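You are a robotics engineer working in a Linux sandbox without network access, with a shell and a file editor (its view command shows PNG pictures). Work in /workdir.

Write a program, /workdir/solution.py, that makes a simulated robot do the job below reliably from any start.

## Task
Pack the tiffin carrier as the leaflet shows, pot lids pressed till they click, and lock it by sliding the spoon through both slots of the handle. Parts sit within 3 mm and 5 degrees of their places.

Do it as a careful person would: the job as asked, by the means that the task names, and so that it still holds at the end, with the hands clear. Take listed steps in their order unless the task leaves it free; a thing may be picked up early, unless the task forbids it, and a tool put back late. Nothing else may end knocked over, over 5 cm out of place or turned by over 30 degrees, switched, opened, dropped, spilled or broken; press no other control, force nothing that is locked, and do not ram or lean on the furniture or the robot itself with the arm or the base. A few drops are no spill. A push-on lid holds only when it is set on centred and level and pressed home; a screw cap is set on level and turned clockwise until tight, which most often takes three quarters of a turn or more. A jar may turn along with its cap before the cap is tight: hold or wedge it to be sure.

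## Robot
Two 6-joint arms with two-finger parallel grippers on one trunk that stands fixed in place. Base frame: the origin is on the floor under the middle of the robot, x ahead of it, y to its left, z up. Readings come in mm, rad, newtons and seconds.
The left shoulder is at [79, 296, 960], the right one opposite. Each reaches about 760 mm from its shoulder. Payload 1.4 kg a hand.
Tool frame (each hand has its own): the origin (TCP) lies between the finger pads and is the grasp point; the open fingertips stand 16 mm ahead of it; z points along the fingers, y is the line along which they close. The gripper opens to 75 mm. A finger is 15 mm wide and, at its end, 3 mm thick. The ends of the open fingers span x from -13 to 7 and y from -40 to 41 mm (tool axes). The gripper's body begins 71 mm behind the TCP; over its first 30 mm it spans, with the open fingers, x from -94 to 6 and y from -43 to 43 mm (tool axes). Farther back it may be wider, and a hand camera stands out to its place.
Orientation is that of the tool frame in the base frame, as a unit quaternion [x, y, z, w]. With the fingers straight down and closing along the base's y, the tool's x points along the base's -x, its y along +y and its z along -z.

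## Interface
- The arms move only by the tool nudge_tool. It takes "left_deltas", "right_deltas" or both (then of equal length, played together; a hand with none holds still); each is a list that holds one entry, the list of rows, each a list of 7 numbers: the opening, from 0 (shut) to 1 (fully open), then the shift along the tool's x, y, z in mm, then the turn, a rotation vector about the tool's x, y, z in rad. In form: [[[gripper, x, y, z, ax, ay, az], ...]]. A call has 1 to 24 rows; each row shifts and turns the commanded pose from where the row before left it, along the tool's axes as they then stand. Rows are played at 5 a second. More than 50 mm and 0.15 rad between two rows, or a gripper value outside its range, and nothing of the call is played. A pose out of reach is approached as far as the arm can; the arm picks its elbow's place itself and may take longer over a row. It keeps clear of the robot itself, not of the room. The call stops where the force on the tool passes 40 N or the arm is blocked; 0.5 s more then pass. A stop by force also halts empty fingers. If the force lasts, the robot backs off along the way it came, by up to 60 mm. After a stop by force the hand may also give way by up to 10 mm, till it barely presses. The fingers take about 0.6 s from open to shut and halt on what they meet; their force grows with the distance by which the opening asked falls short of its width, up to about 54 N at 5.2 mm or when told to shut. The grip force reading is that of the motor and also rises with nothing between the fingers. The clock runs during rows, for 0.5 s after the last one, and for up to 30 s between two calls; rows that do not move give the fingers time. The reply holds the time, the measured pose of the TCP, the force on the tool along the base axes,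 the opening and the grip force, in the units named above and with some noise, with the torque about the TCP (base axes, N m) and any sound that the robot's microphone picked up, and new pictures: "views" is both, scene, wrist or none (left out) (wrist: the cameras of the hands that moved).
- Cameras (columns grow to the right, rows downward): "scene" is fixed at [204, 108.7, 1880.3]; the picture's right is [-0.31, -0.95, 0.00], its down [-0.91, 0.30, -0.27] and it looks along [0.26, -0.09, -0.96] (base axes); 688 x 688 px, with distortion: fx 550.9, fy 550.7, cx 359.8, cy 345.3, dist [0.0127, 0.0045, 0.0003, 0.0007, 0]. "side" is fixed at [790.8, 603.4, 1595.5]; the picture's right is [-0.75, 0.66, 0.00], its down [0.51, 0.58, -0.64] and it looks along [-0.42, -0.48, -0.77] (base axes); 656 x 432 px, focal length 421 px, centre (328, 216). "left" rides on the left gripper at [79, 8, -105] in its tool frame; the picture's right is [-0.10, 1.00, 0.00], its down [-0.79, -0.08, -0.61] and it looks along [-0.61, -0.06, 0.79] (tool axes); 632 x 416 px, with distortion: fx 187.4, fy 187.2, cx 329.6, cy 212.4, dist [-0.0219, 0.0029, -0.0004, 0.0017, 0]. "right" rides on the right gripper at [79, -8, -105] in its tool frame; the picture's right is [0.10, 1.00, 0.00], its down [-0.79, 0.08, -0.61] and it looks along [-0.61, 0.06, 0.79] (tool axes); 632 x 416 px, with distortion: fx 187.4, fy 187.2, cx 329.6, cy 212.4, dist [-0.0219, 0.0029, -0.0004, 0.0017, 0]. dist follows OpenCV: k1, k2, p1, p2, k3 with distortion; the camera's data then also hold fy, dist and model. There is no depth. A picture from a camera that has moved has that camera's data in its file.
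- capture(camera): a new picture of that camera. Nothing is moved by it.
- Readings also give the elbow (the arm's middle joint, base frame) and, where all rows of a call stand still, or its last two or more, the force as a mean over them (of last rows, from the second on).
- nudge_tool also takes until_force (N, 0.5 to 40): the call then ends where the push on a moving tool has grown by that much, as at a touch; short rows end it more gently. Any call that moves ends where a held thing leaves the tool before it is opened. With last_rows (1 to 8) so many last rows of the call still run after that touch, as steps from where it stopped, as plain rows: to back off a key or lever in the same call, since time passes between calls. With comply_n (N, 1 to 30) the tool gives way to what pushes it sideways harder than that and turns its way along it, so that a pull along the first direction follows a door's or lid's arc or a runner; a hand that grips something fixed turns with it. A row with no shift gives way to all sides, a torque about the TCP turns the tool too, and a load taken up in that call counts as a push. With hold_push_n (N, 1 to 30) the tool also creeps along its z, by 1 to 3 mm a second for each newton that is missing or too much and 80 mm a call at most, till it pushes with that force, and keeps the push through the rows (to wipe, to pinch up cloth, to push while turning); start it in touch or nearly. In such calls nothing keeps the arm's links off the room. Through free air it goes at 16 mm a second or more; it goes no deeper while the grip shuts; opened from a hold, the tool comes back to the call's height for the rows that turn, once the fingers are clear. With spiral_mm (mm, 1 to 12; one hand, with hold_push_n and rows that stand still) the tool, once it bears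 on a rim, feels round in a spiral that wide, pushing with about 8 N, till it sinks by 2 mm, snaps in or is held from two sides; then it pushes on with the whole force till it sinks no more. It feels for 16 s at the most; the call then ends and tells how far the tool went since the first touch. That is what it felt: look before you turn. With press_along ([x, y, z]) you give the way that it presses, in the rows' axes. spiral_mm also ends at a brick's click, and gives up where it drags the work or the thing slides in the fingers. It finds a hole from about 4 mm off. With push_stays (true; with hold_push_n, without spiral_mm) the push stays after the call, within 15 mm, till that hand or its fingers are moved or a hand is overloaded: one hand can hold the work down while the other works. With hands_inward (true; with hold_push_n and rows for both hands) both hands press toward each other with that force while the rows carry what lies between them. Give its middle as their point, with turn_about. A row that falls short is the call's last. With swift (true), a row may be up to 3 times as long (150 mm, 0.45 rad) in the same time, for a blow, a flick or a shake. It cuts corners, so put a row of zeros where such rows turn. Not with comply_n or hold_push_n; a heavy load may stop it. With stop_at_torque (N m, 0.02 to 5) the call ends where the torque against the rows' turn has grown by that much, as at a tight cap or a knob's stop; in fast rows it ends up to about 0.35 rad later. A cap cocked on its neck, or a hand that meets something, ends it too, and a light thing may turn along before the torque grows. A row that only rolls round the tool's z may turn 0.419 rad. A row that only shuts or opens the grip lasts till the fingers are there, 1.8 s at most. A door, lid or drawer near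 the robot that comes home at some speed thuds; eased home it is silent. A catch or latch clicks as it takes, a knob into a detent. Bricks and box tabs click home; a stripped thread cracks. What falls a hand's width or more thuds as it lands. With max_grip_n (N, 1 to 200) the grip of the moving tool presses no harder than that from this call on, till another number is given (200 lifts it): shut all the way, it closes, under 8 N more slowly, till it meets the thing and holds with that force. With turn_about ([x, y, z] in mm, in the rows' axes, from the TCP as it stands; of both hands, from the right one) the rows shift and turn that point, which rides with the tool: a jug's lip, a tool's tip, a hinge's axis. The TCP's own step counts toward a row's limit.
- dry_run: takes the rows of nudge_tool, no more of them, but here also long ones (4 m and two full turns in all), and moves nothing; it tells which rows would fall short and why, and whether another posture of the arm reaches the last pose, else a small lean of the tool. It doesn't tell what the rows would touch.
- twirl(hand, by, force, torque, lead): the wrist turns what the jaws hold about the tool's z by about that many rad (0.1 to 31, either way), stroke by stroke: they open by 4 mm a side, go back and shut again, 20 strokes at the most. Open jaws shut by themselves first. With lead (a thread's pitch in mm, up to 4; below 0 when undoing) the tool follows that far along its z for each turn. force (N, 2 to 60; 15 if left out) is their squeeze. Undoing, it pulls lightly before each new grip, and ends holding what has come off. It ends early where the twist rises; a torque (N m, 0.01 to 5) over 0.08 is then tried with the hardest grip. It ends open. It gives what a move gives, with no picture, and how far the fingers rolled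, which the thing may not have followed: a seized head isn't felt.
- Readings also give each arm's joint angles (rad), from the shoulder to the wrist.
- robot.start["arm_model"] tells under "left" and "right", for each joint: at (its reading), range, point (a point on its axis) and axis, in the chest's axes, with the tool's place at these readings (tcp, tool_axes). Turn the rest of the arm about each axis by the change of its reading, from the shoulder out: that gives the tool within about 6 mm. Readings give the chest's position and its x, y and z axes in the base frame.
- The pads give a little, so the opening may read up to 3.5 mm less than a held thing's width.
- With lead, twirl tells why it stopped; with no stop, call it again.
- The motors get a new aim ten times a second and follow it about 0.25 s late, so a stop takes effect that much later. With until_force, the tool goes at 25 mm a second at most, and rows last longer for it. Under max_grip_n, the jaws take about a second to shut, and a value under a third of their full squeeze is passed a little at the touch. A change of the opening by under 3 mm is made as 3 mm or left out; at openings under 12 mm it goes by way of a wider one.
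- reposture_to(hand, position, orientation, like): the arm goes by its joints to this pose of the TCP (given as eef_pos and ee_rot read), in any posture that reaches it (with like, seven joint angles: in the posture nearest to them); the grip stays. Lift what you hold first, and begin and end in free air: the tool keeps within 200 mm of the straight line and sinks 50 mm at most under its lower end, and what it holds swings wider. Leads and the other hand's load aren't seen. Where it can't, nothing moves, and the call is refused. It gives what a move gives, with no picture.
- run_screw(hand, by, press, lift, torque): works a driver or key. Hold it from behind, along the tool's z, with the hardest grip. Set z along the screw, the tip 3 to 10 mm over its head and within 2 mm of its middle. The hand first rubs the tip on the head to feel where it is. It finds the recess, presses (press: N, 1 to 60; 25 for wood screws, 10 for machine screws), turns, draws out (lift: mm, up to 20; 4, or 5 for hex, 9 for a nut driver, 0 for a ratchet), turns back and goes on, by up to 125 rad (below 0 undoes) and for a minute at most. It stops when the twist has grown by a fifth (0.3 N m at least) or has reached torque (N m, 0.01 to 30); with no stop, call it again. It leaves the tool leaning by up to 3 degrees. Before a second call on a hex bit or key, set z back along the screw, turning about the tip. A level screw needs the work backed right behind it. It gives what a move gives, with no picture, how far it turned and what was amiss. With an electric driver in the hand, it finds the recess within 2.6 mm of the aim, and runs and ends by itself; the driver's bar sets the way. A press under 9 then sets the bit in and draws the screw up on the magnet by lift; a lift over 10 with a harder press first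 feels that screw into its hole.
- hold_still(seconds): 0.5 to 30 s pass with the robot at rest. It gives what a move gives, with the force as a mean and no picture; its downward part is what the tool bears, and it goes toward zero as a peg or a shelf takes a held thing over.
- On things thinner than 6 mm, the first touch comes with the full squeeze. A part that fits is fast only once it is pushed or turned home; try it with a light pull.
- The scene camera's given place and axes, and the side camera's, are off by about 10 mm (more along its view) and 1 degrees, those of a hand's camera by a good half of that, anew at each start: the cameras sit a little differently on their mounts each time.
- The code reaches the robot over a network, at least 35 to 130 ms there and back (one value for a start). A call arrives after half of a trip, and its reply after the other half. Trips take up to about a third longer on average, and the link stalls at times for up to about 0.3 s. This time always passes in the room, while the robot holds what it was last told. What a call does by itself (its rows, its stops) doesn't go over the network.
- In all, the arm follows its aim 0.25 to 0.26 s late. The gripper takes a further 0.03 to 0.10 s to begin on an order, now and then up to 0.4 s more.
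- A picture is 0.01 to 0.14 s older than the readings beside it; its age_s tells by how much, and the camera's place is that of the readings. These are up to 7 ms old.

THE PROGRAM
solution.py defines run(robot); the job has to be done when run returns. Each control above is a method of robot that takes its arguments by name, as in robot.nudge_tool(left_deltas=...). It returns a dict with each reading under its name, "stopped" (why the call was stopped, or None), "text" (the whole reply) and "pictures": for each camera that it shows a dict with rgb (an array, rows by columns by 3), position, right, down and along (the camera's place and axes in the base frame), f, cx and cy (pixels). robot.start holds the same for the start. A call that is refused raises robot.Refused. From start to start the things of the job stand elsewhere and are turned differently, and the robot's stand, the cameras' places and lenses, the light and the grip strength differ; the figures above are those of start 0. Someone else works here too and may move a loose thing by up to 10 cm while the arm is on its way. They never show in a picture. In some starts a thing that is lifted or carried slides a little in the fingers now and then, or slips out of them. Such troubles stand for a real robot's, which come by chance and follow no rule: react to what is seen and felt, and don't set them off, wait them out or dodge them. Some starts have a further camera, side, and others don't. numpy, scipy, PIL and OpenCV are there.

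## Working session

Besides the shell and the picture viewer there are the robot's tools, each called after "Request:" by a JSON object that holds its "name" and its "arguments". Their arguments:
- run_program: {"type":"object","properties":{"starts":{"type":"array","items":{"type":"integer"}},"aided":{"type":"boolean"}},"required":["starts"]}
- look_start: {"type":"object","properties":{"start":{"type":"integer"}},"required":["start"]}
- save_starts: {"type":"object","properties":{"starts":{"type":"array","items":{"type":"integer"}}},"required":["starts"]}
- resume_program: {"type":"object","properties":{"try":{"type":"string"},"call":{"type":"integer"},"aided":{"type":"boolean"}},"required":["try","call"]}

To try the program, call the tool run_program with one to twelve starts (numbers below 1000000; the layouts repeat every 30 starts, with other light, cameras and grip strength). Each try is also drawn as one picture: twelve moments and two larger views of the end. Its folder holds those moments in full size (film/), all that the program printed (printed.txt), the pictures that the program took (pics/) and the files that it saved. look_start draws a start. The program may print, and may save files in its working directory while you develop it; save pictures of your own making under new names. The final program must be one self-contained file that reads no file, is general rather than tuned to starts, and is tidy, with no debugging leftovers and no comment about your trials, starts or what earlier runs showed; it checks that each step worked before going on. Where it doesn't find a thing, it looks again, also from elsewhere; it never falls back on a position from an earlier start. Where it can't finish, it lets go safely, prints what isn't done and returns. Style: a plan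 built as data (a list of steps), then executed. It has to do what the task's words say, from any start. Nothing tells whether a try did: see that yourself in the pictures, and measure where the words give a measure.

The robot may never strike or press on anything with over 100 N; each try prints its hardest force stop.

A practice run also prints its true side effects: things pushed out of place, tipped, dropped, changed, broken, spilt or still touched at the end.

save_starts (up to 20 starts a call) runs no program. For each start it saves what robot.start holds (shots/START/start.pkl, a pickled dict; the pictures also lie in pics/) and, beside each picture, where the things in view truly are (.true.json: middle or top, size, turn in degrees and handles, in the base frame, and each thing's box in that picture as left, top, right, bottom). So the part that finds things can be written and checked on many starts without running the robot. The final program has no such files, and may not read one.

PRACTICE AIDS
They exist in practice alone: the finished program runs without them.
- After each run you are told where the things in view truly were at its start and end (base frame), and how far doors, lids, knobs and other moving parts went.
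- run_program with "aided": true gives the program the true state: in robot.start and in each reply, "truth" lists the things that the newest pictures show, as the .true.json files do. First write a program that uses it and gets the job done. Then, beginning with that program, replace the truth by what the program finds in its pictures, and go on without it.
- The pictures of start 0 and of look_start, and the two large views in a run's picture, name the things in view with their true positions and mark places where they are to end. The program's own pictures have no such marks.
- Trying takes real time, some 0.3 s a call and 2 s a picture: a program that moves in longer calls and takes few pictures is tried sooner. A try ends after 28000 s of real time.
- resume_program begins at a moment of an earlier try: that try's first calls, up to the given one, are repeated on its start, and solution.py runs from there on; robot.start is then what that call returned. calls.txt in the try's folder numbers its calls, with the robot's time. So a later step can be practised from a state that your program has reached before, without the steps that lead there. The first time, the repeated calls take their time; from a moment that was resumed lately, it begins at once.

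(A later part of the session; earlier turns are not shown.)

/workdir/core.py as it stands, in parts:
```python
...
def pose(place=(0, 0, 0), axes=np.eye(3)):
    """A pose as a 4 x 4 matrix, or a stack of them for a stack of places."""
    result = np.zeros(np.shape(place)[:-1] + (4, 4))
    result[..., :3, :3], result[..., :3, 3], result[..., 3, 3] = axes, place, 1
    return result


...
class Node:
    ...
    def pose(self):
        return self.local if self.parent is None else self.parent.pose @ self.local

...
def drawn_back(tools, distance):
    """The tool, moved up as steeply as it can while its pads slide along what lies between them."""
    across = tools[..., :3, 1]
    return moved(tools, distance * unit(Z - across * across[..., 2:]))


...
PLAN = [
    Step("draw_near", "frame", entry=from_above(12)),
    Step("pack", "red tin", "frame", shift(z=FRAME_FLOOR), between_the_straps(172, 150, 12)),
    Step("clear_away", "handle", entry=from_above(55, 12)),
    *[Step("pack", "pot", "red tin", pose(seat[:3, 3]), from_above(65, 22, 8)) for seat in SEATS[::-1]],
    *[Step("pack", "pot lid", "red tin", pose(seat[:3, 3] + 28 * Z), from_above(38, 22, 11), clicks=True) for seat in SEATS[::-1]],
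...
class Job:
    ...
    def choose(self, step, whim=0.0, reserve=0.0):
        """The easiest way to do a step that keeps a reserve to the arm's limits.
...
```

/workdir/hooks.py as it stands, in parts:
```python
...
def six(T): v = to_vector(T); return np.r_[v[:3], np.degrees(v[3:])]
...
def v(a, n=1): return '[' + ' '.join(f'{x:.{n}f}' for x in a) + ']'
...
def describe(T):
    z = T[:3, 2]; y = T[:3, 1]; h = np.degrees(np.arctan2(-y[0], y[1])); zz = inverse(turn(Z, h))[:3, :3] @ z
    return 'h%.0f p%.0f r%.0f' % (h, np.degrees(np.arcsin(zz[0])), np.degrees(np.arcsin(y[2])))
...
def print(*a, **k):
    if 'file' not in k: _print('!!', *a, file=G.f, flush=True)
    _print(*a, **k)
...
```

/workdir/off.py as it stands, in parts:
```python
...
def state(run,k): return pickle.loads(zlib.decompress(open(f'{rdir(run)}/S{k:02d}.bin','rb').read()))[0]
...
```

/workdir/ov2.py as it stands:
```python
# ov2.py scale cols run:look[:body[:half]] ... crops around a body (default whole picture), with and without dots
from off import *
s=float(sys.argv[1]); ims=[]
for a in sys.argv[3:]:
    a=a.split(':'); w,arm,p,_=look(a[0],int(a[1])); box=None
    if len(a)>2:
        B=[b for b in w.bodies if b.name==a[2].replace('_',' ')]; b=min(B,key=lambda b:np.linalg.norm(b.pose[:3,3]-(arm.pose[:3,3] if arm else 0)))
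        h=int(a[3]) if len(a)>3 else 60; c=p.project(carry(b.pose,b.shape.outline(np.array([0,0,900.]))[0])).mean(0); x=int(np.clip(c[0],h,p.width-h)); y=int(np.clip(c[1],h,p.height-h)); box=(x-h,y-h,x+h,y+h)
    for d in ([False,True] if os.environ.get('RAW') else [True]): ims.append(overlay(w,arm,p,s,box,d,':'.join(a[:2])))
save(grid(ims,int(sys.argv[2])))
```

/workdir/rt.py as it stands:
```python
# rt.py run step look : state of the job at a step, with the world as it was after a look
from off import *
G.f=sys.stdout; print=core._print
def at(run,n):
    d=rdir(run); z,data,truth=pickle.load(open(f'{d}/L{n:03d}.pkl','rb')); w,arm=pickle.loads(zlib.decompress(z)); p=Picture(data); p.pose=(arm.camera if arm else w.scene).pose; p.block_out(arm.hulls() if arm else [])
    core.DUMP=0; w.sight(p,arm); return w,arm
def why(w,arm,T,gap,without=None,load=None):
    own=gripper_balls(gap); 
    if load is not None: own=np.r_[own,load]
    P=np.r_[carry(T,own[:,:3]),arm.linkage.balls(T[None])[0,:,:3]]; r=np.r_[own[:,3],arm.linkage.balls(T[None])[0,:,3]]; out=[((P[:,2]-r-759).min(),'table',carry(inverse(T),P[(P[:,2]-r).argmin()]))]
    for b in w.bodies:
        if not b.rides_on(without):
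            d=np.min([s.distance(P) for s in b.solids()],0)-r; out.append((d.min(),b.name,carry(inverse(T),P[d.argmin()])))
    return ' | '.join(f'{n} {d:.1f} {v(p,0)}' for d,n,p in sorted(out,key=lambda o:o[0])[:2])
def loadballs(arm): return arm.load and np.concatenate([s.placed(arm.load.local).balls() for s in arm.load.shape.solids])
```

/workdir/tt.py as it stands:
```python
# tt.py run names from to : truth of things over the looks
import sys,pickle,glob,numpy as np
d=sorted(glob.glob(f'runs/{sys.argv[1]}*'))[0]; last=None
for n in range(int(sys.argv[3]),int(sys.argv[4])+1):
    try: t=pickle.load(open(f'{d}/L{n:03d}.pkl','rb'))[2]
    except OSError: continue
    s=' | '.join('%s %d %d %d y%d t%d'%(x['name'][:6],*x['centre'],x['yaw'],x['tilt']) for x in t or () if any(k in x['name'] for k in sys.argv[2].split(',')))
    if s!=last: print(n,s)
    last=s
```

```bash
cd /workdir; export OMP_NUM_THREADS=1; python3 wt.py 029_start60:41:pot_lid 029_start65:101:yellow_tin 029_start73:68:green_tin 029_start82:134:load 029_start82:155:load,frame;  python3 lg.py 029_start82 22 22 | cut -c1-210 | head -90
```

```text
    sight ev 1241 hand [0.1 1.0 -0.2 -0.1 -0.0 -0.0] | pot lid 223 0.03 [-0 -0 0 0 0 0]
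    sight ev 1243 hand [0.1 1.0 -0.2 -0.1 -0.0 -0.0] | pot lid 223 0.04 [-0 -0 0 -0 -0 0]
    sight ev 1248 hand [0.1 1.0 -0.2 -0.1 -0.0 -0.0] | pot lid 223 0.03 [0 -0 0 -0 -0 -0]
    sight ev 1240 hand [0.1 1.0 -0.2 -0.1 -0.0 -0.0] | pot lid 223 0.03 [0 0 -0 -0 -0 0]
    sight ev 1250 hand [0.1 1.0 -0.2 -0.1 -0.0 -0.0] | pot lid 223 0.04 [0 0 -0 -0 -0 0]
    sight ev 1244 hand [0.2 1.1 -0.3 -0.1 -0.1 -0.0] | pot lid 223 0.03 [-0 0 0 -0 0 0]
    sight ev 1251 hand [0.2 1.1 -0.3 -0.1 -0.1 -0.0] | pot lid 223 0.03 [0 0 0 -0 0 0]
029_start60 41 the pot lid is not where it was [] hand [0.0 0.0 0.0 -0.0 0.0 -0.0] | pot lid 0.37 [0 -0 0 -0 -0 0]
    sight ev 208 hand [0.5 -0.6 -0.4 0.2 0.1 0.1] | yellow tin 1449 0.03 [-0 0 0 -0 -0 -0]
    sight ev 216 hand [0.5 -0.5 -0.4 0.2 0.1 0.1] | yellow tin 1444 0.04 [0 -0 0 -0 -0 0]
    sight ev 229 hand [0.6 -0.7 -0.4 0.2 0.1 0.1] | yellow tin 1369 0.04 [0 2 0 -0 0 0]
    sight ev 355 hand [0.6 -0.8 -0.3 0.2 0.1 0.1] | yellow tin 852 0.19 [5 4 1 0 -0 -0]
    sight ev 300 hand [0.6 -1.0 -0.3 0.2 0.1 0.1] | yellow tin 805 0.12 [-3 -2 1 -0 0 -0]
    sight ev 220 hand [-0.1 -1.6 -0.3 0.1 0.5 0.0] | yellow tin 1346 0.02 [-0 0 -0 -0 -0 0]
    sight ev 245 hand [-0.1 -1.7 -0.1 0.1 0.6 0.0] | yellow tin 1442 0.04 [0 -2 0 -0 -0 0]
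029_start65 101 the yellow tin is not where it was [] hand [0.0 -0.0 0.0 0.0 0.0 -0.0] | yellow tin 0.43 [0 -0 0 0 0 0]
    sight ev 1431 hand [1.5 2.3 -1.1 -0.4 -0.0 -0.1] | green tin 971 0.05 [0 0 0 -0 -0 0]
    sight ev 1438 hand [1.5 2.4 -1.1 -0.4 -0.0 -0.1] | green tin 937 0.05 [-0 0 -0 0 -0 0]
    sight ev 1469 hand [1.7 2.6 -1.4 -0.4 -0.0 -0.1] | green tin 932 0.05 [0 0 -0 0 -0 0]
    sight ev 1634 hand [1.7 2.2 -0.8 -0.3 -0.0 -0.2] | green tin 994 0.24 [-45 -15 1 -0 1 5]
    sight ev 1865 hand [1.8 2.5 -1.2 -0.4 -0.0 -0.2] | green tin 1007 0.42 [-54 -15 1 -0 1 5]
    sight ev 1440 hand [1.9 3.3 -2.1 -0.5 0.0 -0.2] | green tin 1218 0.02 [0 -0 -0 0 0 -0]
    sight ev 1499 hand [1.9 3.3 -2.1 -0.5 0.0 -0.2] | green tin 1005 0.06 [-0 0 -0 -0 -0 -0]
029_start73 68 ok [] hand [1.8 2.5 -1.2 -0.4 -0.0 -0.2] | green tin 0.42 [-54 -15 1 -0 1 5]
    sight ev 1084 hand [0.2 -0.0 0.2 -0.0 0.0 0.1] | spoon 135 0.19 [0 -0 -0 -0 0 -0]
    sight ev 1085 hand [0.2 -0.0 0.2 -0.0 0.0 0.1] | spoon 134 0.19 [0 -0 -0 -0 0 -0]
    sight ev 1093 hand [0.2 0.0 0.2 -0.0 0.0 0.1] | spoon 134 0.20 [0 -0 -0 -0 0 -0]
    sight ev 1088 hand [0.2 -0.0 0.2 -0.0 0.0 0.1] | spoon 133 0.22 [0 -0 -0 -0 0 -0]
    sight ev 1097 hand [0.2 0.0 0.2 -0.0 0.0 0.1] | spoon 134 0.22 [-1 1 -3 -2 -1 0]
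    sight ev 1098 hand [-0.3 0.4 0.5 0.0 0.0 0.3] | spoon 135 0.19 [0 1 -0 -0 0 -0]
    sight ev 1098 hand [-0.3 0.4 0.5 0.0 0.0 0.3] | spoon 134 0.20 [0 1 -0 -0 0 -0]
029_start82 134 the spoon is not where it was [] hand [-0.0 0.0 0.0 -0.0 -0.0 0.0] | spoon 0.52 [0 -0 0 -0 0 0]
    sight ev 282 hand [0.3 0.0 0.2 -0.1 0.1 0.0] | spoon 178 0.48 [-0 1 0 1 0 -0] | frame 36 0.30 [2 -0 0 -0 0 3]
    sight ev 294 hand [0.3 0.0 0.2 -0.1 0.1 0.1] | spoon 178 0.49 [-0 1 0 1 0 -0] | frame 36 0.31 [2 0 0 -0 0 4]
029_start82 155 ok [] hand [0.3 0.0 0.2 -0.1 0.1 0.1] | spoon 0.49 [-0 1 0 1 0 -0] | frame 0.31 [2 0 0 -0 0 4]
STEP 22 spoon call 483
WAY spoon right cost 2.2 drop 0 from [287.8  25.  775.1] pick h90 p35 r0 put h87 p35 r0 grip [ -0.  -93.3   6.3]
c485 l25 [139.9 505.4 1009.3] lag [0.8 1.3 0.4] 0.1 F [-1 -2 -2] g28.0
c487 r26 [286.1 -71.0 839.3] lag [2.3 1.5 -2.5] 0.2 F [-1 -1 1] g24.8
c488 r1 [286.0 -71.0 839.3] lag [2.4 1.5 -2.5] 0.3 F [-0 -1 1] g45.6
LOOK 132 c489 r h[-0.6 0 0.3] fg0.39  | spoon 239 s0.53 d[0.1 0 0 0 0 0.1] | frame 634 s0.23 d[0.2 -0.1 -0.1 0.1 0 1.1]
c490 r1 [287.3 -69.7 837.0] lag [2.3 1.6 -1.7] 0.1 F [-2 -1 0] g45.6
LOOK 133 c491 r h[-0.2 0.1 -0.1] fg0.39  | spoon 239 s0.52 d[-0.1 -0.3 0 0 0 0]
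c492 r2 [288.4 -68.2 809.7] lag [1.1 0.2 -2.0] 0.1 F [-0 0 0] g45.6
c493 r3 [288.7 -67.5 779.8] lag [0.4 -0.5 -0.5] 0.1 F [-1 1 1] g45.6
c494 r1 [288.5 -67.6 779.9] lag [-0.1 -1.0 0.4] 0.2 F [0 -0 -0] g45.6
c495 r1 [286.8 -68.5 780.1] lag [1.1 -0.7 1.1] 0.4 F [0 1 -1] g45.6
c496 r2 [286.4 -69.0 780.4] lag [1.5 -0.2 0.8] 0.4 F [0 -0 1] g32.4
c497 r4 [285.7 -71.1 835.1] lag [1.5 1.2 0.9] 0.4 F [0 0 -1] g32.4 T[273 26 829 y-90 t0]
LOOK 134 c498 r h[0.2 0 0.2] fg0.42
LOOK 135 c498 r h[0 0 0] fg0.42
LOOK 136 c498 r h[0 0 0] fg0.42  | spoon 133 s0.22 d[0 0 0.1 0 0 0]
LOOK 137 c498 r h[0 0 0] fg0.42  | spoon 134 s0.23 d[-0.8 2.7 -2.0 -1.3 -1.3 0.5]
!! spoon: the spoon is not where it was
c499 r1 [288.3 -72.5 835.3] lag [0.6 1.2 0.5] 0.6 F [-1 -0 0] g32.4 T[276 26 832 y-90 t1]
c500 r1 [289.1 -71.4 822.3] lag [0 0.1 -0.1] 0.3 F [-0 -1 1] g32.4 T[277 26 819 y-90 t1]
c501 r2 [288.2 -72.9 807.5] lag [0.1 1.0 0.3] 0.5 F [-1 0 1] g32.4 T[276 25 804 y-90 t1]
c502 r1 [287.4 -72.7 793.8] lag [0.6 1.5 0.2] 0.6 F [-2 -1 0] g32.4 T[276 25 790 y-90 t1]
c503 r1 [288.2 -71.4 780.3] lag [0.1 0.8 -0.2] 0.7 F [-0 0 2] g32.4 T[276 26 776 y-90 t1]
c504 r1 [287.1 -71.4 779.6] lag [1.2 0.8 0.5] 0.5 F [1 0 0] g44.4
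c505 r3 [287.1 -72.0 808.5] lag [1.3 1.5 1.0] 0.6 F [-1 1 -2] g44.4
c507 r26 [143.5 -500.4 1010] lag [-0.9 -2.3 -0.2] 0.3 F [-0 1 -1] g44.4
locate ['spoon'] 1
LOOK 138 c508 scene  | spoon 265 s0.51 d[-1.0 -0.3 0 0 0 -0.5]
c509 l15 [234.1 87.2 1008.9] lag [1.7 -0.1 0.8] 0.2 F [-0 0 0] g28.0
LOOK 139 c510 l h[-0.2 0.2 -0.1] fg0.60
c511 l15 [141.9 503.8 1009.5] lag [0.9 1.0 0.1] 0.4 F [-1 -2 -2] g28.0
locate ['spoon'] 2
LOOK 140 c511 scene  | spoon 265 s0.51 d[-0.9 -0.3 0 0 0 -0.5]
c512 l15 [234.1 85.7 1008.0] lag [2.3 0.8 1.4] 0.2 F [-0 0 0] g28.0
LOOK 141 c513 l h[-0.1 0.1 0] fg0.60
c514 l15 [142.3 505.4 1009.6] lag [1.0 -0.3 0.3] 0.1 F [-1 -2 -1] g28.0
locate ['spoon'] 3
LOOK 142 c514 scene  | spoon 265 s0.52 d[-3.9 1.0 0 0 0 8.3]
c515 l15 [235.7 86.2 1008.2] lag [1.2 -1.4 1.5] 0.2 F [-1 1 -1] g28.0
LOOK 143 c516 l h[0 0.4 -0.1] fg0.61
c517 l15 [142.2 502.7 1008.2] lag [1.0 1.0 1.7] 0.3 F [-0 1 -1] g28.0
locate ['spoon'] 4
LOOK 144 c517 scene  | spoon 266 s0.52 d[-3.8 0.9 0 0 0 8.3]
c518 l15 [235.2 83.9 1008.1] lag [1.5 0.8 2.3] 0.3 F [-0 1 -2] g28.0
LOOK 145 c519 l h[-0.2 0.1 -0.2] fg0.60
c520 l15 [142.2 501.9 1011.7] lag [0.7 2.8 -0.9] 0.2 F [0 -2 -1] g28.0
locate ['spoon'] 5
LOOK 146 c520 scene  | spoon 266 s0.52 d[-3.8 0.9 0 0 0 8.3]
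c521 l15 [236.0 85.1 1008.7] lag [0.8 1.0 0.8] 0.1 F [-2 1 -2] g28.0
LOOK 147 c522 l h[-0.2 0.1 -0.2] fg0.60
c523 l15 [142.4 503.0 1009.4] lag [0.1 2.5 0.1] 0.1 F [-0 -2 -1] g28.0
WAY spoon right cost 3.1 drop 0 from [286.3  22.3 774.7] pick h92 p35 r-0 put h88 p35 r-0 grip [ -0.  -93.3   6.3]
c525 r26 [290.3 -71.0 835.5] lag [-0.2 -0.4 0.6] 0.3 F [-1 -0 1] g44.4
c526 r1 [290.6 -70.8 835.6] lag [-0.5 -0.6 0.5] 0.3 F [-1 0 1] g44.4
LOOK 148 c527 r h[-0.5 0.3 0] fg0.40  | spoon 248 s0.29 d[0.4 -2.4 0 0.1 0 -1.3]
LOOK 149 c527 r h[-0.1 0 0] fg0.40  | spoon 254 s0.37 d[0.1 -3.1 0 0.1 0 -0.3]
c528 r1 [288.6 -75.9 835.4] lag [-0.6 -1.0 0.7] 0.1 F [1 1 -0] g44.4
LOOK 150 c529 r h[-0.2 0.5 0.5] fg0.42  | spoon 242 s0.38 d[0.4 -0.2 0 0 0 -0.3]
c530 r2 [288.2 -76.2 808.3] lag [-0.5 -0.7 0.1] 0.3 F [-0 0 2] g44.4
c531 r2 [287.6 -76.1 779.8] lag [-0.2 -1.3 1.1] 0.4 F [-0 0 1] g44.4
c532 r2 [287.4 -76.4 779.4] lag [0 -1.0 1.5] 0.4 F [1 0 -1] g32.4
c533 r4 [286.9 -77.5 833.8] lag [0.3 0 1.4] 0.3 F [2 1 -2] g32.4 T[274 24 838 y-90 t12]
LOOK 151 c534 r h[0.3 0 0] fg0.41  | spoon 137 s0.22 d[-0.1 0.6 -1.3 0.4 0 0]
LOOK 152 c534 r h[0 0.1 0] fg0.41  | spoon 157 s0.33 d[-0.1 -0.2 5.1 4.9 0.2 0.4]
c535 r10 [485.3 -260 954.1] lag [1.4 -1.2 -2.1] 0.2 F [-4 1 -2] g32.4 T[476 -158 949 y-92 t6]
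LOOK 153 c536 r h[0.1 -0.1 0.2] fg0.54  | spoon 177 s0.48 d[0.3 0.4 5.3 4.2 -0.8 -0.2]
LOOK 154 c536 r h[0 -0.1 0.1] fg0.54  | spoon 177 s0.48 d[0 0.5 0.1 0.3 -0.2 0] | frame 78 s0.31 d[-2.8 0 0 0 0 -3.6]
c537 r2 [467.4 -260.5 951.7] lag [0.2 -0.3 0.4] 0.5 F [2 -1 0] g32.4 T[462 -160 937 y-95 t2]
c538 r2 [467.7 -244.5 952.0] lag [1.0 -0.1 0.5] 0.1 F [1 -1 -0] g32.4 T[463 -144 938 y-95 t2]
LOOK 155 c539 r h[0.3 -0.1 0.2] fg0.55  | spoon 178 s0.48 d[0 0.7 0.4 0.5 0 0] | frame 101 s0.25 d[-2.0 0.2 0 0 0 -3.4]
LOOK 156 c539 r h[0 0 0.1] fg0.55  | spoon 178 s0.48 d[0 0.5 0 0.2 0 0] | frame 48 s0.13 d[1.2 0 0 0 0 -0.3]
LOOK 157 c539 r h[0 0 0] fg0.55  | spoon 178 s0.49 d[0 0.4 0 0.1 0 0] | frame 49 s0.14 d[2.7 -1.0 0 0 0 -0.1]
LOOK 158 c539 r h[0 0 0] fg0.55  | spoon 178 s0.49 d[0 0.3 0 0.1 0 0]
!! spoon: the frame is not where it was
c540 r2 [467.3 -260.5 952.1] lag [0.8 -0.2 0.1] 0.2 F [0 0 -0] g32.4 T[462 -158 938 y-95 t1]
c541 r7 [406.8 -200.6 914.4] lag [1.4 0.8 1.3] 0.2 F [2 -0 1] g32.4 T[399 -100 900 y-93 t1]
c542 r7 [347.8 -139.7 878.6] lag [1.0 1.2 1.0] 0.3 F [1 0 -1] g32.4 T[337 -39 864 y-91 t1]
c543 r7 [288.2 -76.6 843.2] lag [0.7 -0.6 -0.3] 0.2 F [-0 0 1] g32.4 T[276 24 829 y-90 t1]
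c544 r1 [287.9 -77.7 829.5] lag [1.0 0.5 -0.4] 0.2 F [-0 -1 1] g32.4 T[275 23 815 y-90 t1]
c545 r2 [287.4 -76.8 814.2] lag [1.5 -0.3 0.6] 0.3 F [1 1 -1] g32.4 T[276 23 800 y-90 t1]
c546 r1 [288.2 -78.0 800.1] lag [1.0 0.1 1.3] 0.6 F [-1 -1 0] g32.4 T[274 23 785 y-90 t1]
c547 r1 [288.0 -78.2 787.1] lag [0.9 0 0.8] 0.4 F [-1 -1 4] g32.4 T[274 23 777 y-90 t3]
c548 r1 [287.6 -77.8 786.6] lag [1.3 -0.4 1.3] 0.1 F [1 -0 -1] g44.4
c549 r3 [288.8 -78.2 815.7] lag [0.1 0.5 1.7] 0.1 F [0 0 -2] g44.4
c551 r26 [141.4 -503.3 1010.4] lag [0.7 -0.6 0.1] 0.3 F [-1 1 -1] g44.4
locate ['spoon'] 1
LOOK 159 c552 scene  | spoon 266 s0.50 d[-1.5 -0.1 0 0 0 -0.1] | frame 3 s0.17 d[0.7 1.5 0.3 0.2 -0.3 6.6]
c553 l14 [293.3 113.7 1008.0] lag [1.7 1.3 1.4] 0.5 F [-2 2 -2] g28.0
LOOK 160 c554 l h[-0.2 -0.1 0] fg0.53
```

```bash
cd /workdir; export OMP_NUM_THREADS=1; python3 lg.py 029_start82 22 22 | cut -c1-210 | tail -n +91 | grep -v "^c5[5-6]"; python3 ov2.py 1.2 2 029_start82:134 029_start82:153 029_start82:155 029_start55:$(grep -A60 "STEP 22" runs/029_start55/log.txt | grep -o "LOOK [0-9]*" | sed -n 5p | cut -d' ' -f2) >/dev/null
```

```text
locate ['spoon'] 2
LOOK 161 c555 scene  | spoon 266 s0.52 d[-1.4 -0.8 0 0 0 2.8]
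LOOK 162 c557 l h[-0.1 0.3 -0.1] fg0.59  | spoon 249 s0.14 d[-0.1 0 0 0 0 0]
locate ['spoon'] 3
LOOK 163 c558 scene  | spoon 266 s0.52 d[-1.3 -0.8 0 0 0 2.8]
LOOK 164 c560 l h[-0.2 0 -0.1] fg0.60
locate ['spoon'] 4
LOOK 165 c561 scene  | spoon 266 s0.52 d[-4.2 -0.9 0 0 0 5.8]
LOOK 166 c563 l h[0 0 -0.1] fg0.60
locate ['spoon'] 5
LOOK 167 c564 scene  | spoon 266 s0.50 d[-4.4 -0.2 0 0 0 5.7]
LOOK 168 c566 l h[-0.1 0 -0.1] fg0.60
WAY spoon right cost 4.7 drop 0 from [285.6  24.1 774.7] pick h93 p40 r0 put h88 p40 r-0 grip [ -0.  -93.6   5.8]
c570 r1 [288.2 -70.5 834.6] lag [2.4 0.9 1.6] 0.4 F [0 -0 1] g44.4
LOOK 169 c571 r h[-0.2 0.2 -0.2] fg0.43  | spoon 228 s0.26 d[0.3 -0.5 0 0 0 -1.1]
LOOK 170 c571 r h[0 0 0] fg0.43  | spoon 250 s0.36 d[0 -9.7 -0.1 0.1 0 -0.3]
c572 r1 [288.2 -80 834.5] lag [1.4 0.7 1.9] 0.3 F [1 2 0] g44.4
LOOK 171 c573 r h[-0.1 0.4 0.3] fg0.39  | spoon 230 s0.36 d[0.4 -0.4 0 0 0 -0.4]
c574 r2 [288.2 -79.2 809.0] lag [1.3 -0.2 -0.1] 0.3 F [-0 0 1] g44.4
c575 r3 [288.0 -79.3 780.7] lag [1.5 -0.8 -0.2] 0.5 F [-2 -1 0] g44.4
c576 r2 [287.8 -79.1 780.1] lag [1.7 -1.0 0.4] 0.2 F [-1 -1 0] g32.4
c577 r4 [288.1 -80.5 833.3] lag [1.2 0.9 1.7] 0.3 F [0 -0 -3] g32.4 T[276 21 835 y-90 t11]
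LOOK 172 c578 r h[0.4 -0.3 -0.4] fg0.44  | spoon 127 s0.22 d[-0.1 0.5 -1.1 0.6 0 0.2]
LOOK 173 c578 r h[0 0 0] fg0.44  | spoon 149 s0.34 d[0 0.4 4.9 4.9 -0.2 -0.1]
c579 r10 [485.8 -258.6 953.2] lag [2.2 -1.3 0.2] 0.3 F [4 -0 2] g32.4 T[476 -156 945 y-92 t5]
LOOK 174 c580 r h[0.4 0 0.4] fg0.56  | spoon 162 s0.49 d[0.5 0.8 5.5 4.2 -0.6 -0.1]
LOOK 175 c580 r h[0 -0.1 0.2] fg0.56  | spoon 160 s0.50 d[0 0.4 0 0.1 -0.1 0]
c581 r2 [487.5 -260.9 954.6] lag [1.3 -0.5 0.1] 0.2 F [-4 0 -2] g32.4 T[477 -159 940 y-92 t1]
c582 r2 [487.7 -244.7 953.3] lag [1.2 -0.8 0.9] 0.2 F [5 -0 0] g32.4 T[477 -144 938 y-92 t1]
LOOK 176 c583 r h[0.1 0.1 0.1] fg0.53  | spoon 162 s0.49 d[-0.1 0.5 -0.3 0 -0.1 0]
LOOK 177 c583 r h[0 0 0] fg0.53  | spoon 162 s0.49 d[0 0.4 -0.1 0.1 0 0]
c584 r1 [492.9 -236.8 953.6] lag [0.4 -0.1 1.5] 0.3 F [-4 -0 -2] g32.4 T[481 -135 939 y-91 t1]
c585 r1 [492.9 -236.8 953.8] lag [-0.2 0.4 1.8] 0.6 F [0 -1 -1] g32.4 T[481 -135 939 y-91 t1]
c586 r1 [492.3 -235.7 955.6] lag [-0.1 -0.2 0.6] 0.1 F [4 0 0] g32.4 T[480 -135 939 y-91 t0]
LOOK 178 c587 r h[0 -0.1 0] fg0.55  | spoon 163 s0.48 d[0.1 0.4 -0.3 -0.1 0 0]
LOOK 179 c587 r h[0 0 0] fg0.55  | spoon 161 s0.50 d[0 0.3 -0.1 0 0.1 0]
c588 r1 [491.0 -223.4 954.0] lag [-0.3 -0.2 1.6] 0.3 F [4 0 -0] g32.4 T[479 -122 938 y-91 t1]
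LOOK 180 c589 r h[0 0 0] fg0.51  | spoon 156 s0.49 d[-0.1 0.1 -0.3 -0.2 0.1 0]
LOOK 181 c589 r h[0 0 0] fg0.51  | spoon 157 s0.48 d[0 0.1 -0.1 0 0 0]
c590 r3 [489.5 -193.1 955.1] lag [1.2 -0.4 0.3] 0.4 F [-0 -0 -1] g32.4 T[478 -92 940 y-91 t1]
c591 r3 [490.7 -163.0 954.2] lag [0.8 -0.8 0.5] 0.4 F [2 0 0] g32.4 T[480 -62 938 y-92 t0]
LOOK 182 c592 r h[0.1 -0.1 0] fg0.54  | spoon 137 s0.47 d[0 0.1 -0.3 -0.3 0 0] | frame 223 s0.20 d[0.1 1.0 0 0.1 0.1 -0.5]
LOOK 183 c592 r h[0 0 0] fg0.54  | spoon 135 s0.47 d[0 0 -0.1 -0.1 0 0]
c593 r2 [490.9 -137.7 954.3] lag [0.7 -0.9 -0.1] 0.6 F [-3 -1 -2] g32.4 T[480 -37 939 y-92 t0]
c594 r2 [489.8 -112.9 953.3] lag [1.7 -0.7 -0.1] 0.6 F [2 0 -0] g32.4 T[480 -12 939 y-92 t1]
c595 r1 [490.5 -113.4 952.1] lag [1.6 -0.2 0.9] 0.3 F [2 1 1] g32.4 T[480 -11 939 y-92 t2]
LOOK 184 c596 r h[0 0.3 0.1] fg0.46  | spoon 112 s0.41 d[-0.3 0 -0.2 -0.2 0 0.2] | frame 261 s0.26 d[0.7 -1.6 0.1 0 0 0.1]
c597 r1 [492.5 -100.7 952.8] lag [1.1 -0.2 0.9] 0.4 F [-1 -2 0] g32.4 T[484 0 940 y-92 t2]
LOOK 185 c598 r h[0 -0.3 0] fg0.45  | spoon 105 s0.38 d[-0.1 0 -0.8 -0.5 0 0.1] | frame 269 s0.26 d[-1.1 1.2 0 0 0 0.1]
c599 r2 [492.1 -83.6 953.5] lag [0.8 0 0.4] 0.3 F [-3 -2 -2] g32.4 T[482 18 940 y-92 t1]
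LOOK 186 c600 r h[0 -0.1 0] fg0.43  | spoon 94 s0.28 d[-0.2 0 0.1 0.1 -0.1 0.2]
LOOK 187 c600 r h[0 0 0] fg0.43  | spoon 94 s0.30 d[-0.5 0 0.1 0.1 -0.4 0.4]
c601 r2 [491.3 -64.7 953.2] lag [2.2 0.9 0.6] 0.4 F [-6 -2 -2] g32.4 T[482 36 940 y-93 t2]
c602 r1 [491.7 -64.6 953.5] lag [2.8 1.4 0.2] 0.6 F [-3 -1 -1] g32.4 T[482 36 940 y-93 t2]
c603 r1 [494.0 -63.6 953.7] lag [0.5 0.4 0] 0.1 F [-2 -1 -1] g44.4
c604 r3 [496.3 -61.8 984.1] lag [0.7 -0.6 -0.1] 0.2 F [-0 -0 -1] g44.4
LOOK 188 c605 r h[0.2 0 0.1] fg0.36  | spoon 148 s0.40 d[0.1 0.2 0.2 -0.4 0 -0.6]
MISFIT spoon [1.2 0.5 0.5] [-1.0 -0.6 0.4 -0.4 0.2 -0.5]
FRAME [496.2 47.9 758.0 -0.2 0.2 -1.9] | handle [0.7 0.5 171.0 0.3 0.1 -180] T[484 52 968 y-92 t0] | spoon [-1.0 -16.9 182.0 -0.4 0.2 -0.5] T[482 36 938 y-93 t0]
TRUE spoon [0.2 -14.0 97.0] yaw -2 tilt 0 basetilt 0 est [-1.0 -0.6 0.4 -0.4 0.2 -0.5] goal [0 -16.3 181.6]
c606 r24 [141.2 -501.7 1008.9] lag [2.0 -2.8 0.4] 0.1 F [-1 1 -1] g44.4
DONE call 606
END 606 2485 162 {'nud': [456, 2019.2999999999988], 'cap': [150, 251.60000000000014]} 947.8 1798315286.6426935
```

View /workdir/v/m0.png

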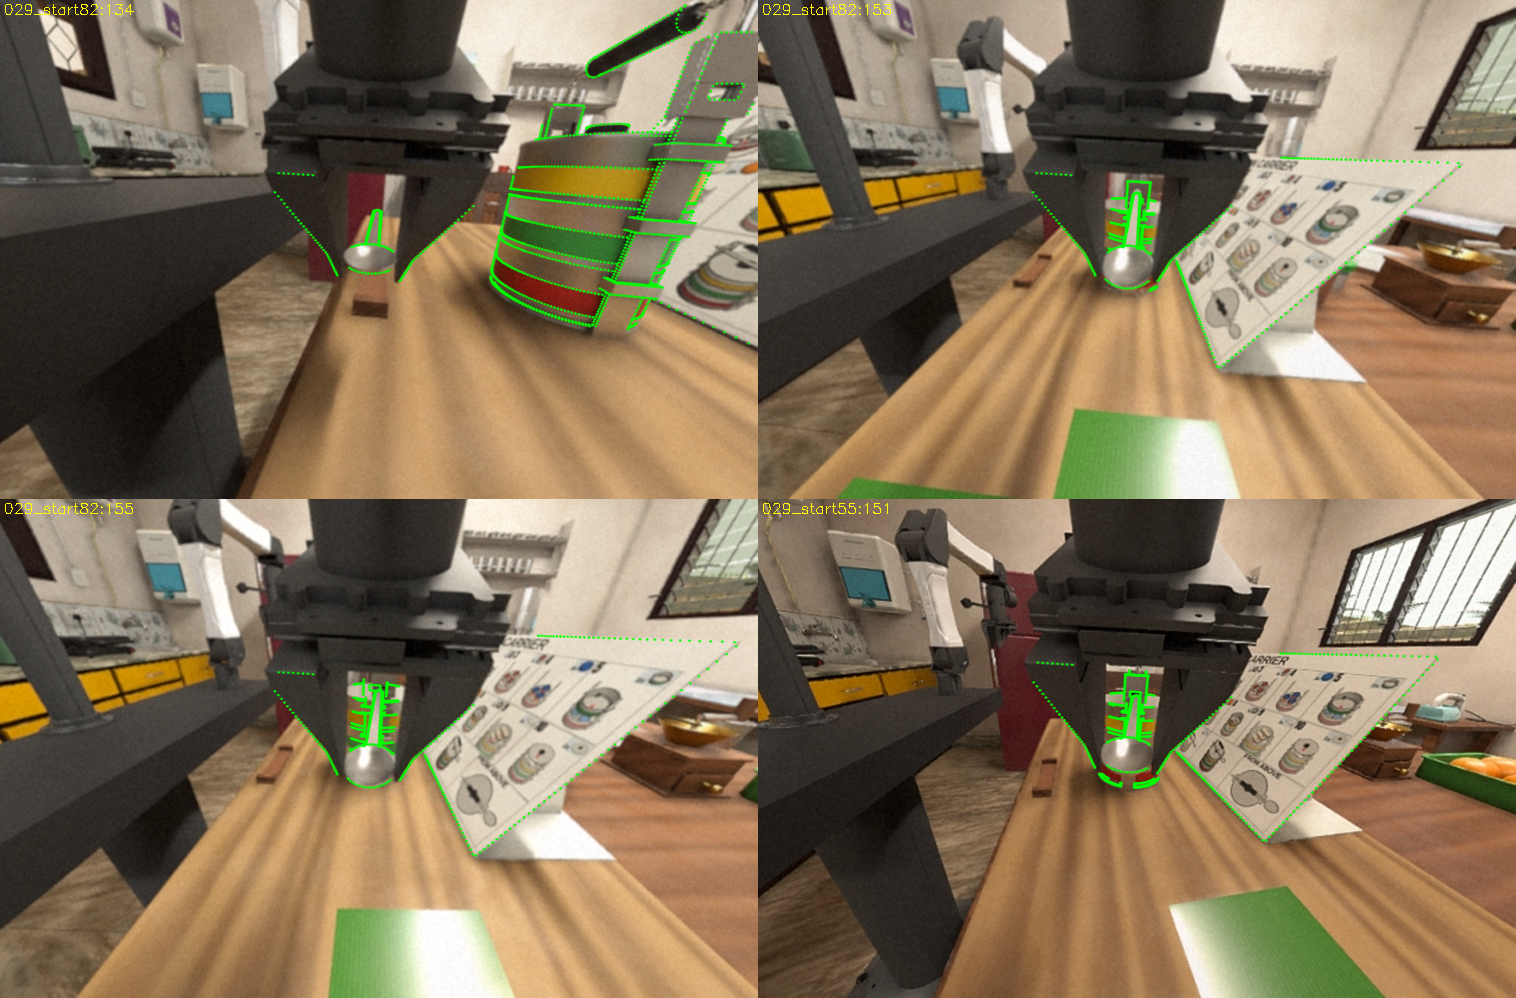

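```bash
cd /workdir; export OMP_NUM_THREADS=1; python3 lg.py 029_start73 9 9 | cut -c1-200 | head -50; python3 lg.py 029_start78 9 9 | cut -c1-200 | head -22;  python3 lg.py 029_start63 9 9 | cut -c1-200 | head -16
```

```text
STEP 9 carrier lid call 245
WAY carrier lid left cost 5.7 drop 0 from [598.2 120.4 780.1] pick h-30 p28 r20 put h-0 p35 r0 grip [-5.7  0.  33.1]
c246 r17 [141.8 -502.8 1011.9] lag [-0.3 -2.3 -1.8] 0.2 F [-1 3 -2] g49.2
c247 l6 [190.5 458.4 993.2] lag [0.8 -0.3 0.5] 0.5 F [-1 0 0] g28.1
c248 l6 [238.5 413.1 976.9] lag [1.3 -0.3 0.7] 0.3 F [0 0 1] g28.1
c249 l6 [287.5 367.6 961.7] lag [1.5 -0.1 0.1] 0.2 F [-1 0 -2] g28.1
c250 l6 [336.6 323.1 944.1] lag [1.7 -1.0 0.9] 0.3 F [-3 2 -1] g28.1
c251 l6 [387.3 276.5 930.1] lag [0.2 -0.2 -0.8] 0.3 F [-2 -0 0] g28.1
c252 l5 [435.5 232.1 911.3] lag [0 -0.8 0.6] 0.6 F [-1 -0 -1] g28.1
c253 l5 [484.6 187.2 896.6] lag [-0.3 -1.6 -0.2] 0.4 F [-2 1 -1] g28.1
c254 l5 [531.7 140.6 878.9] lag [1.2 -1.0 0.9] 0.3 F [-4 3 0] g28.1
c255 l5 [584.0 95.8 864.8] lag [-1.1 -1.4 -0.7] 0.4 F [-5 4 -1] g28.1
c256 l1 [583.7 96.1 865.2] lag [-0.8 -1.7 -1.1] 0.3 F [-2 1 -0] g44.2
LOOK 65 c257 l h[0.4 0.7 -1.8] fg0.30  | carrier lid 541 s0.53 d[-0.2 0.1 0 -0.1 0.1 0]
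c258 l3 [586.1 104.6 840.4] lag [0.3 -1.6 -1.4] 0.5 F [0 0 1] g44.2
c259 l3 [590.5 111.5 811.9] lag [0.8 -1.3 -1.2] 0.4 F [1 -1 0] g44.2
c260 l2 [590.2 111.1 810.3] lag [1.1 -0.9 0.4] 0.2 F [-0 -0 0] g0
!! carrier lid: the fingers missed the carrier lid
c261 l1 [590.5 110.9 810.6] lag [0.8 -0.7 0.1] 0.2 F [1 -0 -0] g37.9
c262 l2 [586.2 104.2 833.4] lag [0.5 -2.2 2.6] 0.2 F [-3 1 -0] g37.9
c263 l3 [583.5 95.7 861.9] lag [-1.0 -1.9 3.2] 0.5 F [-1 1 -1] g37.9
c264 l8 [510.2 162.5 889.3] lag [-0.8 -0.5 -0.3] 0.1 F [4 -2 0] g37.9
c265 l8 [436.6 231.3 911.0] lag [-1.1 -0.3 0.7] 0.1 F [2 -0 -0] g37.9
c266 l8 [362.1 300 935.7] lag [-0.6 -0.6 0.5] 0.3 F [2 -2 1] g37.9
c267 l8 [288.9 367.4 959.6] lag [-0.7 0.1 1.0] 0.2 F [-0 -1 -1] g37.9
c268 l8 [212.8 436.5 984.2] lag [1.8 -0.6 1.2] 0.2 F [-1 -1 -1] g37.9
c269 l8 [143.3 505.8 1008.3] lag [-0.7 -2.0 1.8] 0.2 F [-0 -1 -2] g37.9
locate ['carrier lid'] 1
LOOK 66 c270 scene  | carrier lid 272 s0.62 d[-0.1 0.7 0 0 0 0]
c271 l11 [344.5 200.2 1012.5] lag [-1.2 0.2 -2.0] 0.5 F [-0 -0 1] g37.9
LOOK 67 c272 l h[0.2 -0.5 -0.1] fg0.38
c273 l11 [140.4 503.7 1008.8] lag [0.3 0 -0.1] 0.4 F [-0 -2 -2] g37.9
FRAME [543.1 -69.3 757.9 -0.1 0.1 169.6] | pot lid [16.0 -26.7 35.3 0.4 -2.1 -110.4]  | pot lid [-33.2 2.1 35.0 0.2 0.4 179.1]
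STEP 9 carrier lid call 234
WAY carrier lid left cost 5.4 drop 0 from [531.  155.1 780. ] pick h-72 p12 r11 put h-60 p30 r0 grip [-5.1  0.  33.4]
c236 r34 [142.2 -505.0 1010.7] lag [0.1 -0.1 -0.1] 0.3 F [-0 3 -2] g48.2
c237 l18 [516.1 145.5 868.7] lag [1.5 -2.2 -0.4] 0.3 F [-3 1 -1] g27.9
c238 l1 [516.9 145.8 868.3] lag [0.7 -2.4 0] 0.4 F [0 -1 0] g44.8
LOOK 62 c239 l h[-0.3 1.4 -1.1] fg0.57  | carrier lid 453 s0.53 d[0 -0.1 0 0.1 -0.2 0]
c240 l3 [523.0 146.6 842.2] lag [0.2 -1.4 -0.6] 0.3 F [-1 0 0] g44.8
c241 l3 [526.9 148.4 812.5] lag [0.1 -2.0 -0.1] 0.2 F [-2 1 -0] g44.8
c242 l2 [527.6 147.8 812.0] lag [-0.6 -1.4 0.4] 0.2 F [-1 1 1] g0
!! carrier lid: the fingers missed the carrier lid
c243 l1 [527.6 147.9 812.1] lag [-0.6 -1.5 0.3] 0.1 F [1 -0 -0] g38.0
c244 l2 [522.8 146.4 837.5] lag [-0.4 -1.8 1.8] 0.2 F [2 0 -1] g38.0
c245 l3 [516.6 143.6 865.6] lag [-0.1 -0.5 2.3] 0.4 F [-0 -0 -0] g38.0
c246 l18 [141.6 504.2 1009.2] lag [0.4 -1.0 1.7] 0.3 F [-1 -1 -2] g38.0
locate ['carrier lid'] 1
LOOK 63 c247 scene  | carrier lid 309 s0.58 d[0.2 -0.8 0 0 0 0]
c248 l11 [344.3 208.9 1010.1] lag [1.4 -1.5 1.0] 0.5 F [-3 0 -1] g38.0
LOOK 64 c249 l h[-0.7 0 0.1] fg0.65
c250 l11 [142.2 503.0 1009.6] lag [0.1 -0.4 0.8] 0.3 F [0 -2 -1] g38.0
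FRAME [476.2 -44.2 758.8 0.1 0.1 156.1] | pot lid [17.5 -29.1 34.3 -0.3 -1.2 -110.1]  | pot lid [-32.4 -0.7 34.5 0.9 0.5 179.9]
STEP 9 carrier lid call 254
WAY carrier lid left cost 5.4 drop 0 from [587.1 265.8 779.8] pick h-41 p23 r19 put h-0 p30 r0 grip [-5.1  0.  33.4]
c255 r5 [513.2 26.6 859.0] lag [1.5 0.5 3.1] 0.6 F [3 3 -1] g48.9
c256 r5 [460.1 28.7 881.0] lag [-0.4 -0.2 1.6] 0.2 F [3 3 -1] g48.9
c257 r18 [141.0 -502.7 1010.8] lag [0.9 -1.6 0.3] 0.4 F [-1 1 0] g48.9
c258 l15 [562.4 242.8 863.7] lag [3.0 1.2 -0.6] 0.4 F [-5 0 -0] g48.6
c259 l1 [562.6 243.4 862.6] lag [2.8 0.6 0.6] 0.4 F [1 -1 0] g44.7
LOOK 67 c260 l h[-0.3 0.4 0.2] fg0.59  | carrier lid 478 s0.57 d[0.2 -0.2 -0.1 0 -0.2 0]
c261 l1 [566.1 243.9 863.9] lag [1.6 0.6 -1.0] 0.3 F [-2 0 0] g44.7
LOOK 68 c262 l h[-0.5 -0.5 -0.3] fg0.59  | carrier lid 487 s0.54 d[-0.6 0.5 -0.2 -0.1 0.1 0]
c263 l2 [573.0 250.8 838.4] lag [0.7 0.8 -1.4] 0.4 F [-1 -0 0] g44.7
c264 l3 [580 259.0 810.7] lag [-0.1 0.1 -0.3] 0.3 F [-2 -0 -1] g44.7
c265 l2 [580.7 258.3 810] lag [-0.8 0.8 0.3] 0.3 F [-1 -0 0] g28.8
c266 l4 [579.6 258.5 861.2] lag [1.3 0.2 3.2] 0.3 F [4 -1 -1] g28.8 T[592 262 841 y-11 t20]
LOOK 69 c267 l h[-0.2 -0.6 0.6] fg0.63  | carrier lid 430 s0.50 d[0.5 -0.1 -0.1 -0.1 0.2 0]
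c268 l8 [570.2 232.5 846.2] lag [1.8 0.8 1.9] 0.8 F [2 -0 -1] g28.8 T[581 233 826 y28 t0]
```

```bash
cd /workdir; export OMP_NUM_THREADS=1; python3 tt.py 029_start73 "carrier lid" 60 68 | cut -c1-200;  python3 tt.py 029_start78 "carrier lid" 59 65 | cut -c1-200; cat > t.py <<'E'
from rt import *
for run,n in (('029_start73',65),('029_start78',62),('029_start63',68)):
    w,arm=at(run,n); job=state(run,9); way=job.choose(replace(PLAN[9],place=pose((550,180,759)))); lid=w['carrier lid']; T=lid.pose@way.grip
    print(run,describe(T),v(six(lid.pose))); 
    for d in (0,5,10,20): print('  ',d,why(w,arm,drawn_back(T,d),44.4))
E
python3 t.py | grep -v '!!'; python3 ov2.py 2 2 029_start73:65:"carrier lid":110 029_start78:62:"carrier lid":110 >/dev/null
```

```text
60 carrie 599 111 791 y0 t21
66 carrie 597 109 771 y1 t0
59 carrie 504 161 791 y-4 t21
63 carrie 504 159 771 y-3 t0
029_start73 h-30 p28 r19 [598.0 120.5 780.1 20.8 1.9 -28.4]
   0 carrier lid 2.7 [6 24 16] | handle 13.2 [90 0 -113]
   5 carrier lid 7.6 [6 24 16] | handle 18.1 [90 0 -113]
   10 carrier lid 8.5 [6 24 16] | frame 18.5 [-91 -43 -85]
   20 carrier lid 14.4 [6 -24 16] | frame 15.2 [-91 -43 -85]
029_start78 h-72 p17 r11 [530.9 155.1 780.0 20.5 8.6 -70.0]
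   0 carrier lid 2.7 [6 24 16] | table 31.1 [6 -24 16]
   5 carrier lid 7.4 [6 24 16] | frame 31.2 [-91 -43 -64]
   10 carrier lid 8.6 [6 24 16] | frame 31.0 [-91 -43 -64]
   20 carrier lid 14.3 [6 24 16] | frame 30.7 [-91 -43 -64]
029_start63 h-41 p23 r19 [586.9 266.3 779.7 21.0 0.1 -38.9]
   0 carrier lid 2.6 [6 24 16] | handle 16.3 [90 0 -113]
   5 carrier lid 7.5 [6 24 16] | handle 21.1 [90 0 -113]
   10 carrier lid 8.6 [6 24 16] | handle 25.9 [90 0 -113]
   20 carrier lid 14.4 [6 24 16] | handle 35.7 [90 -0 -113]
```

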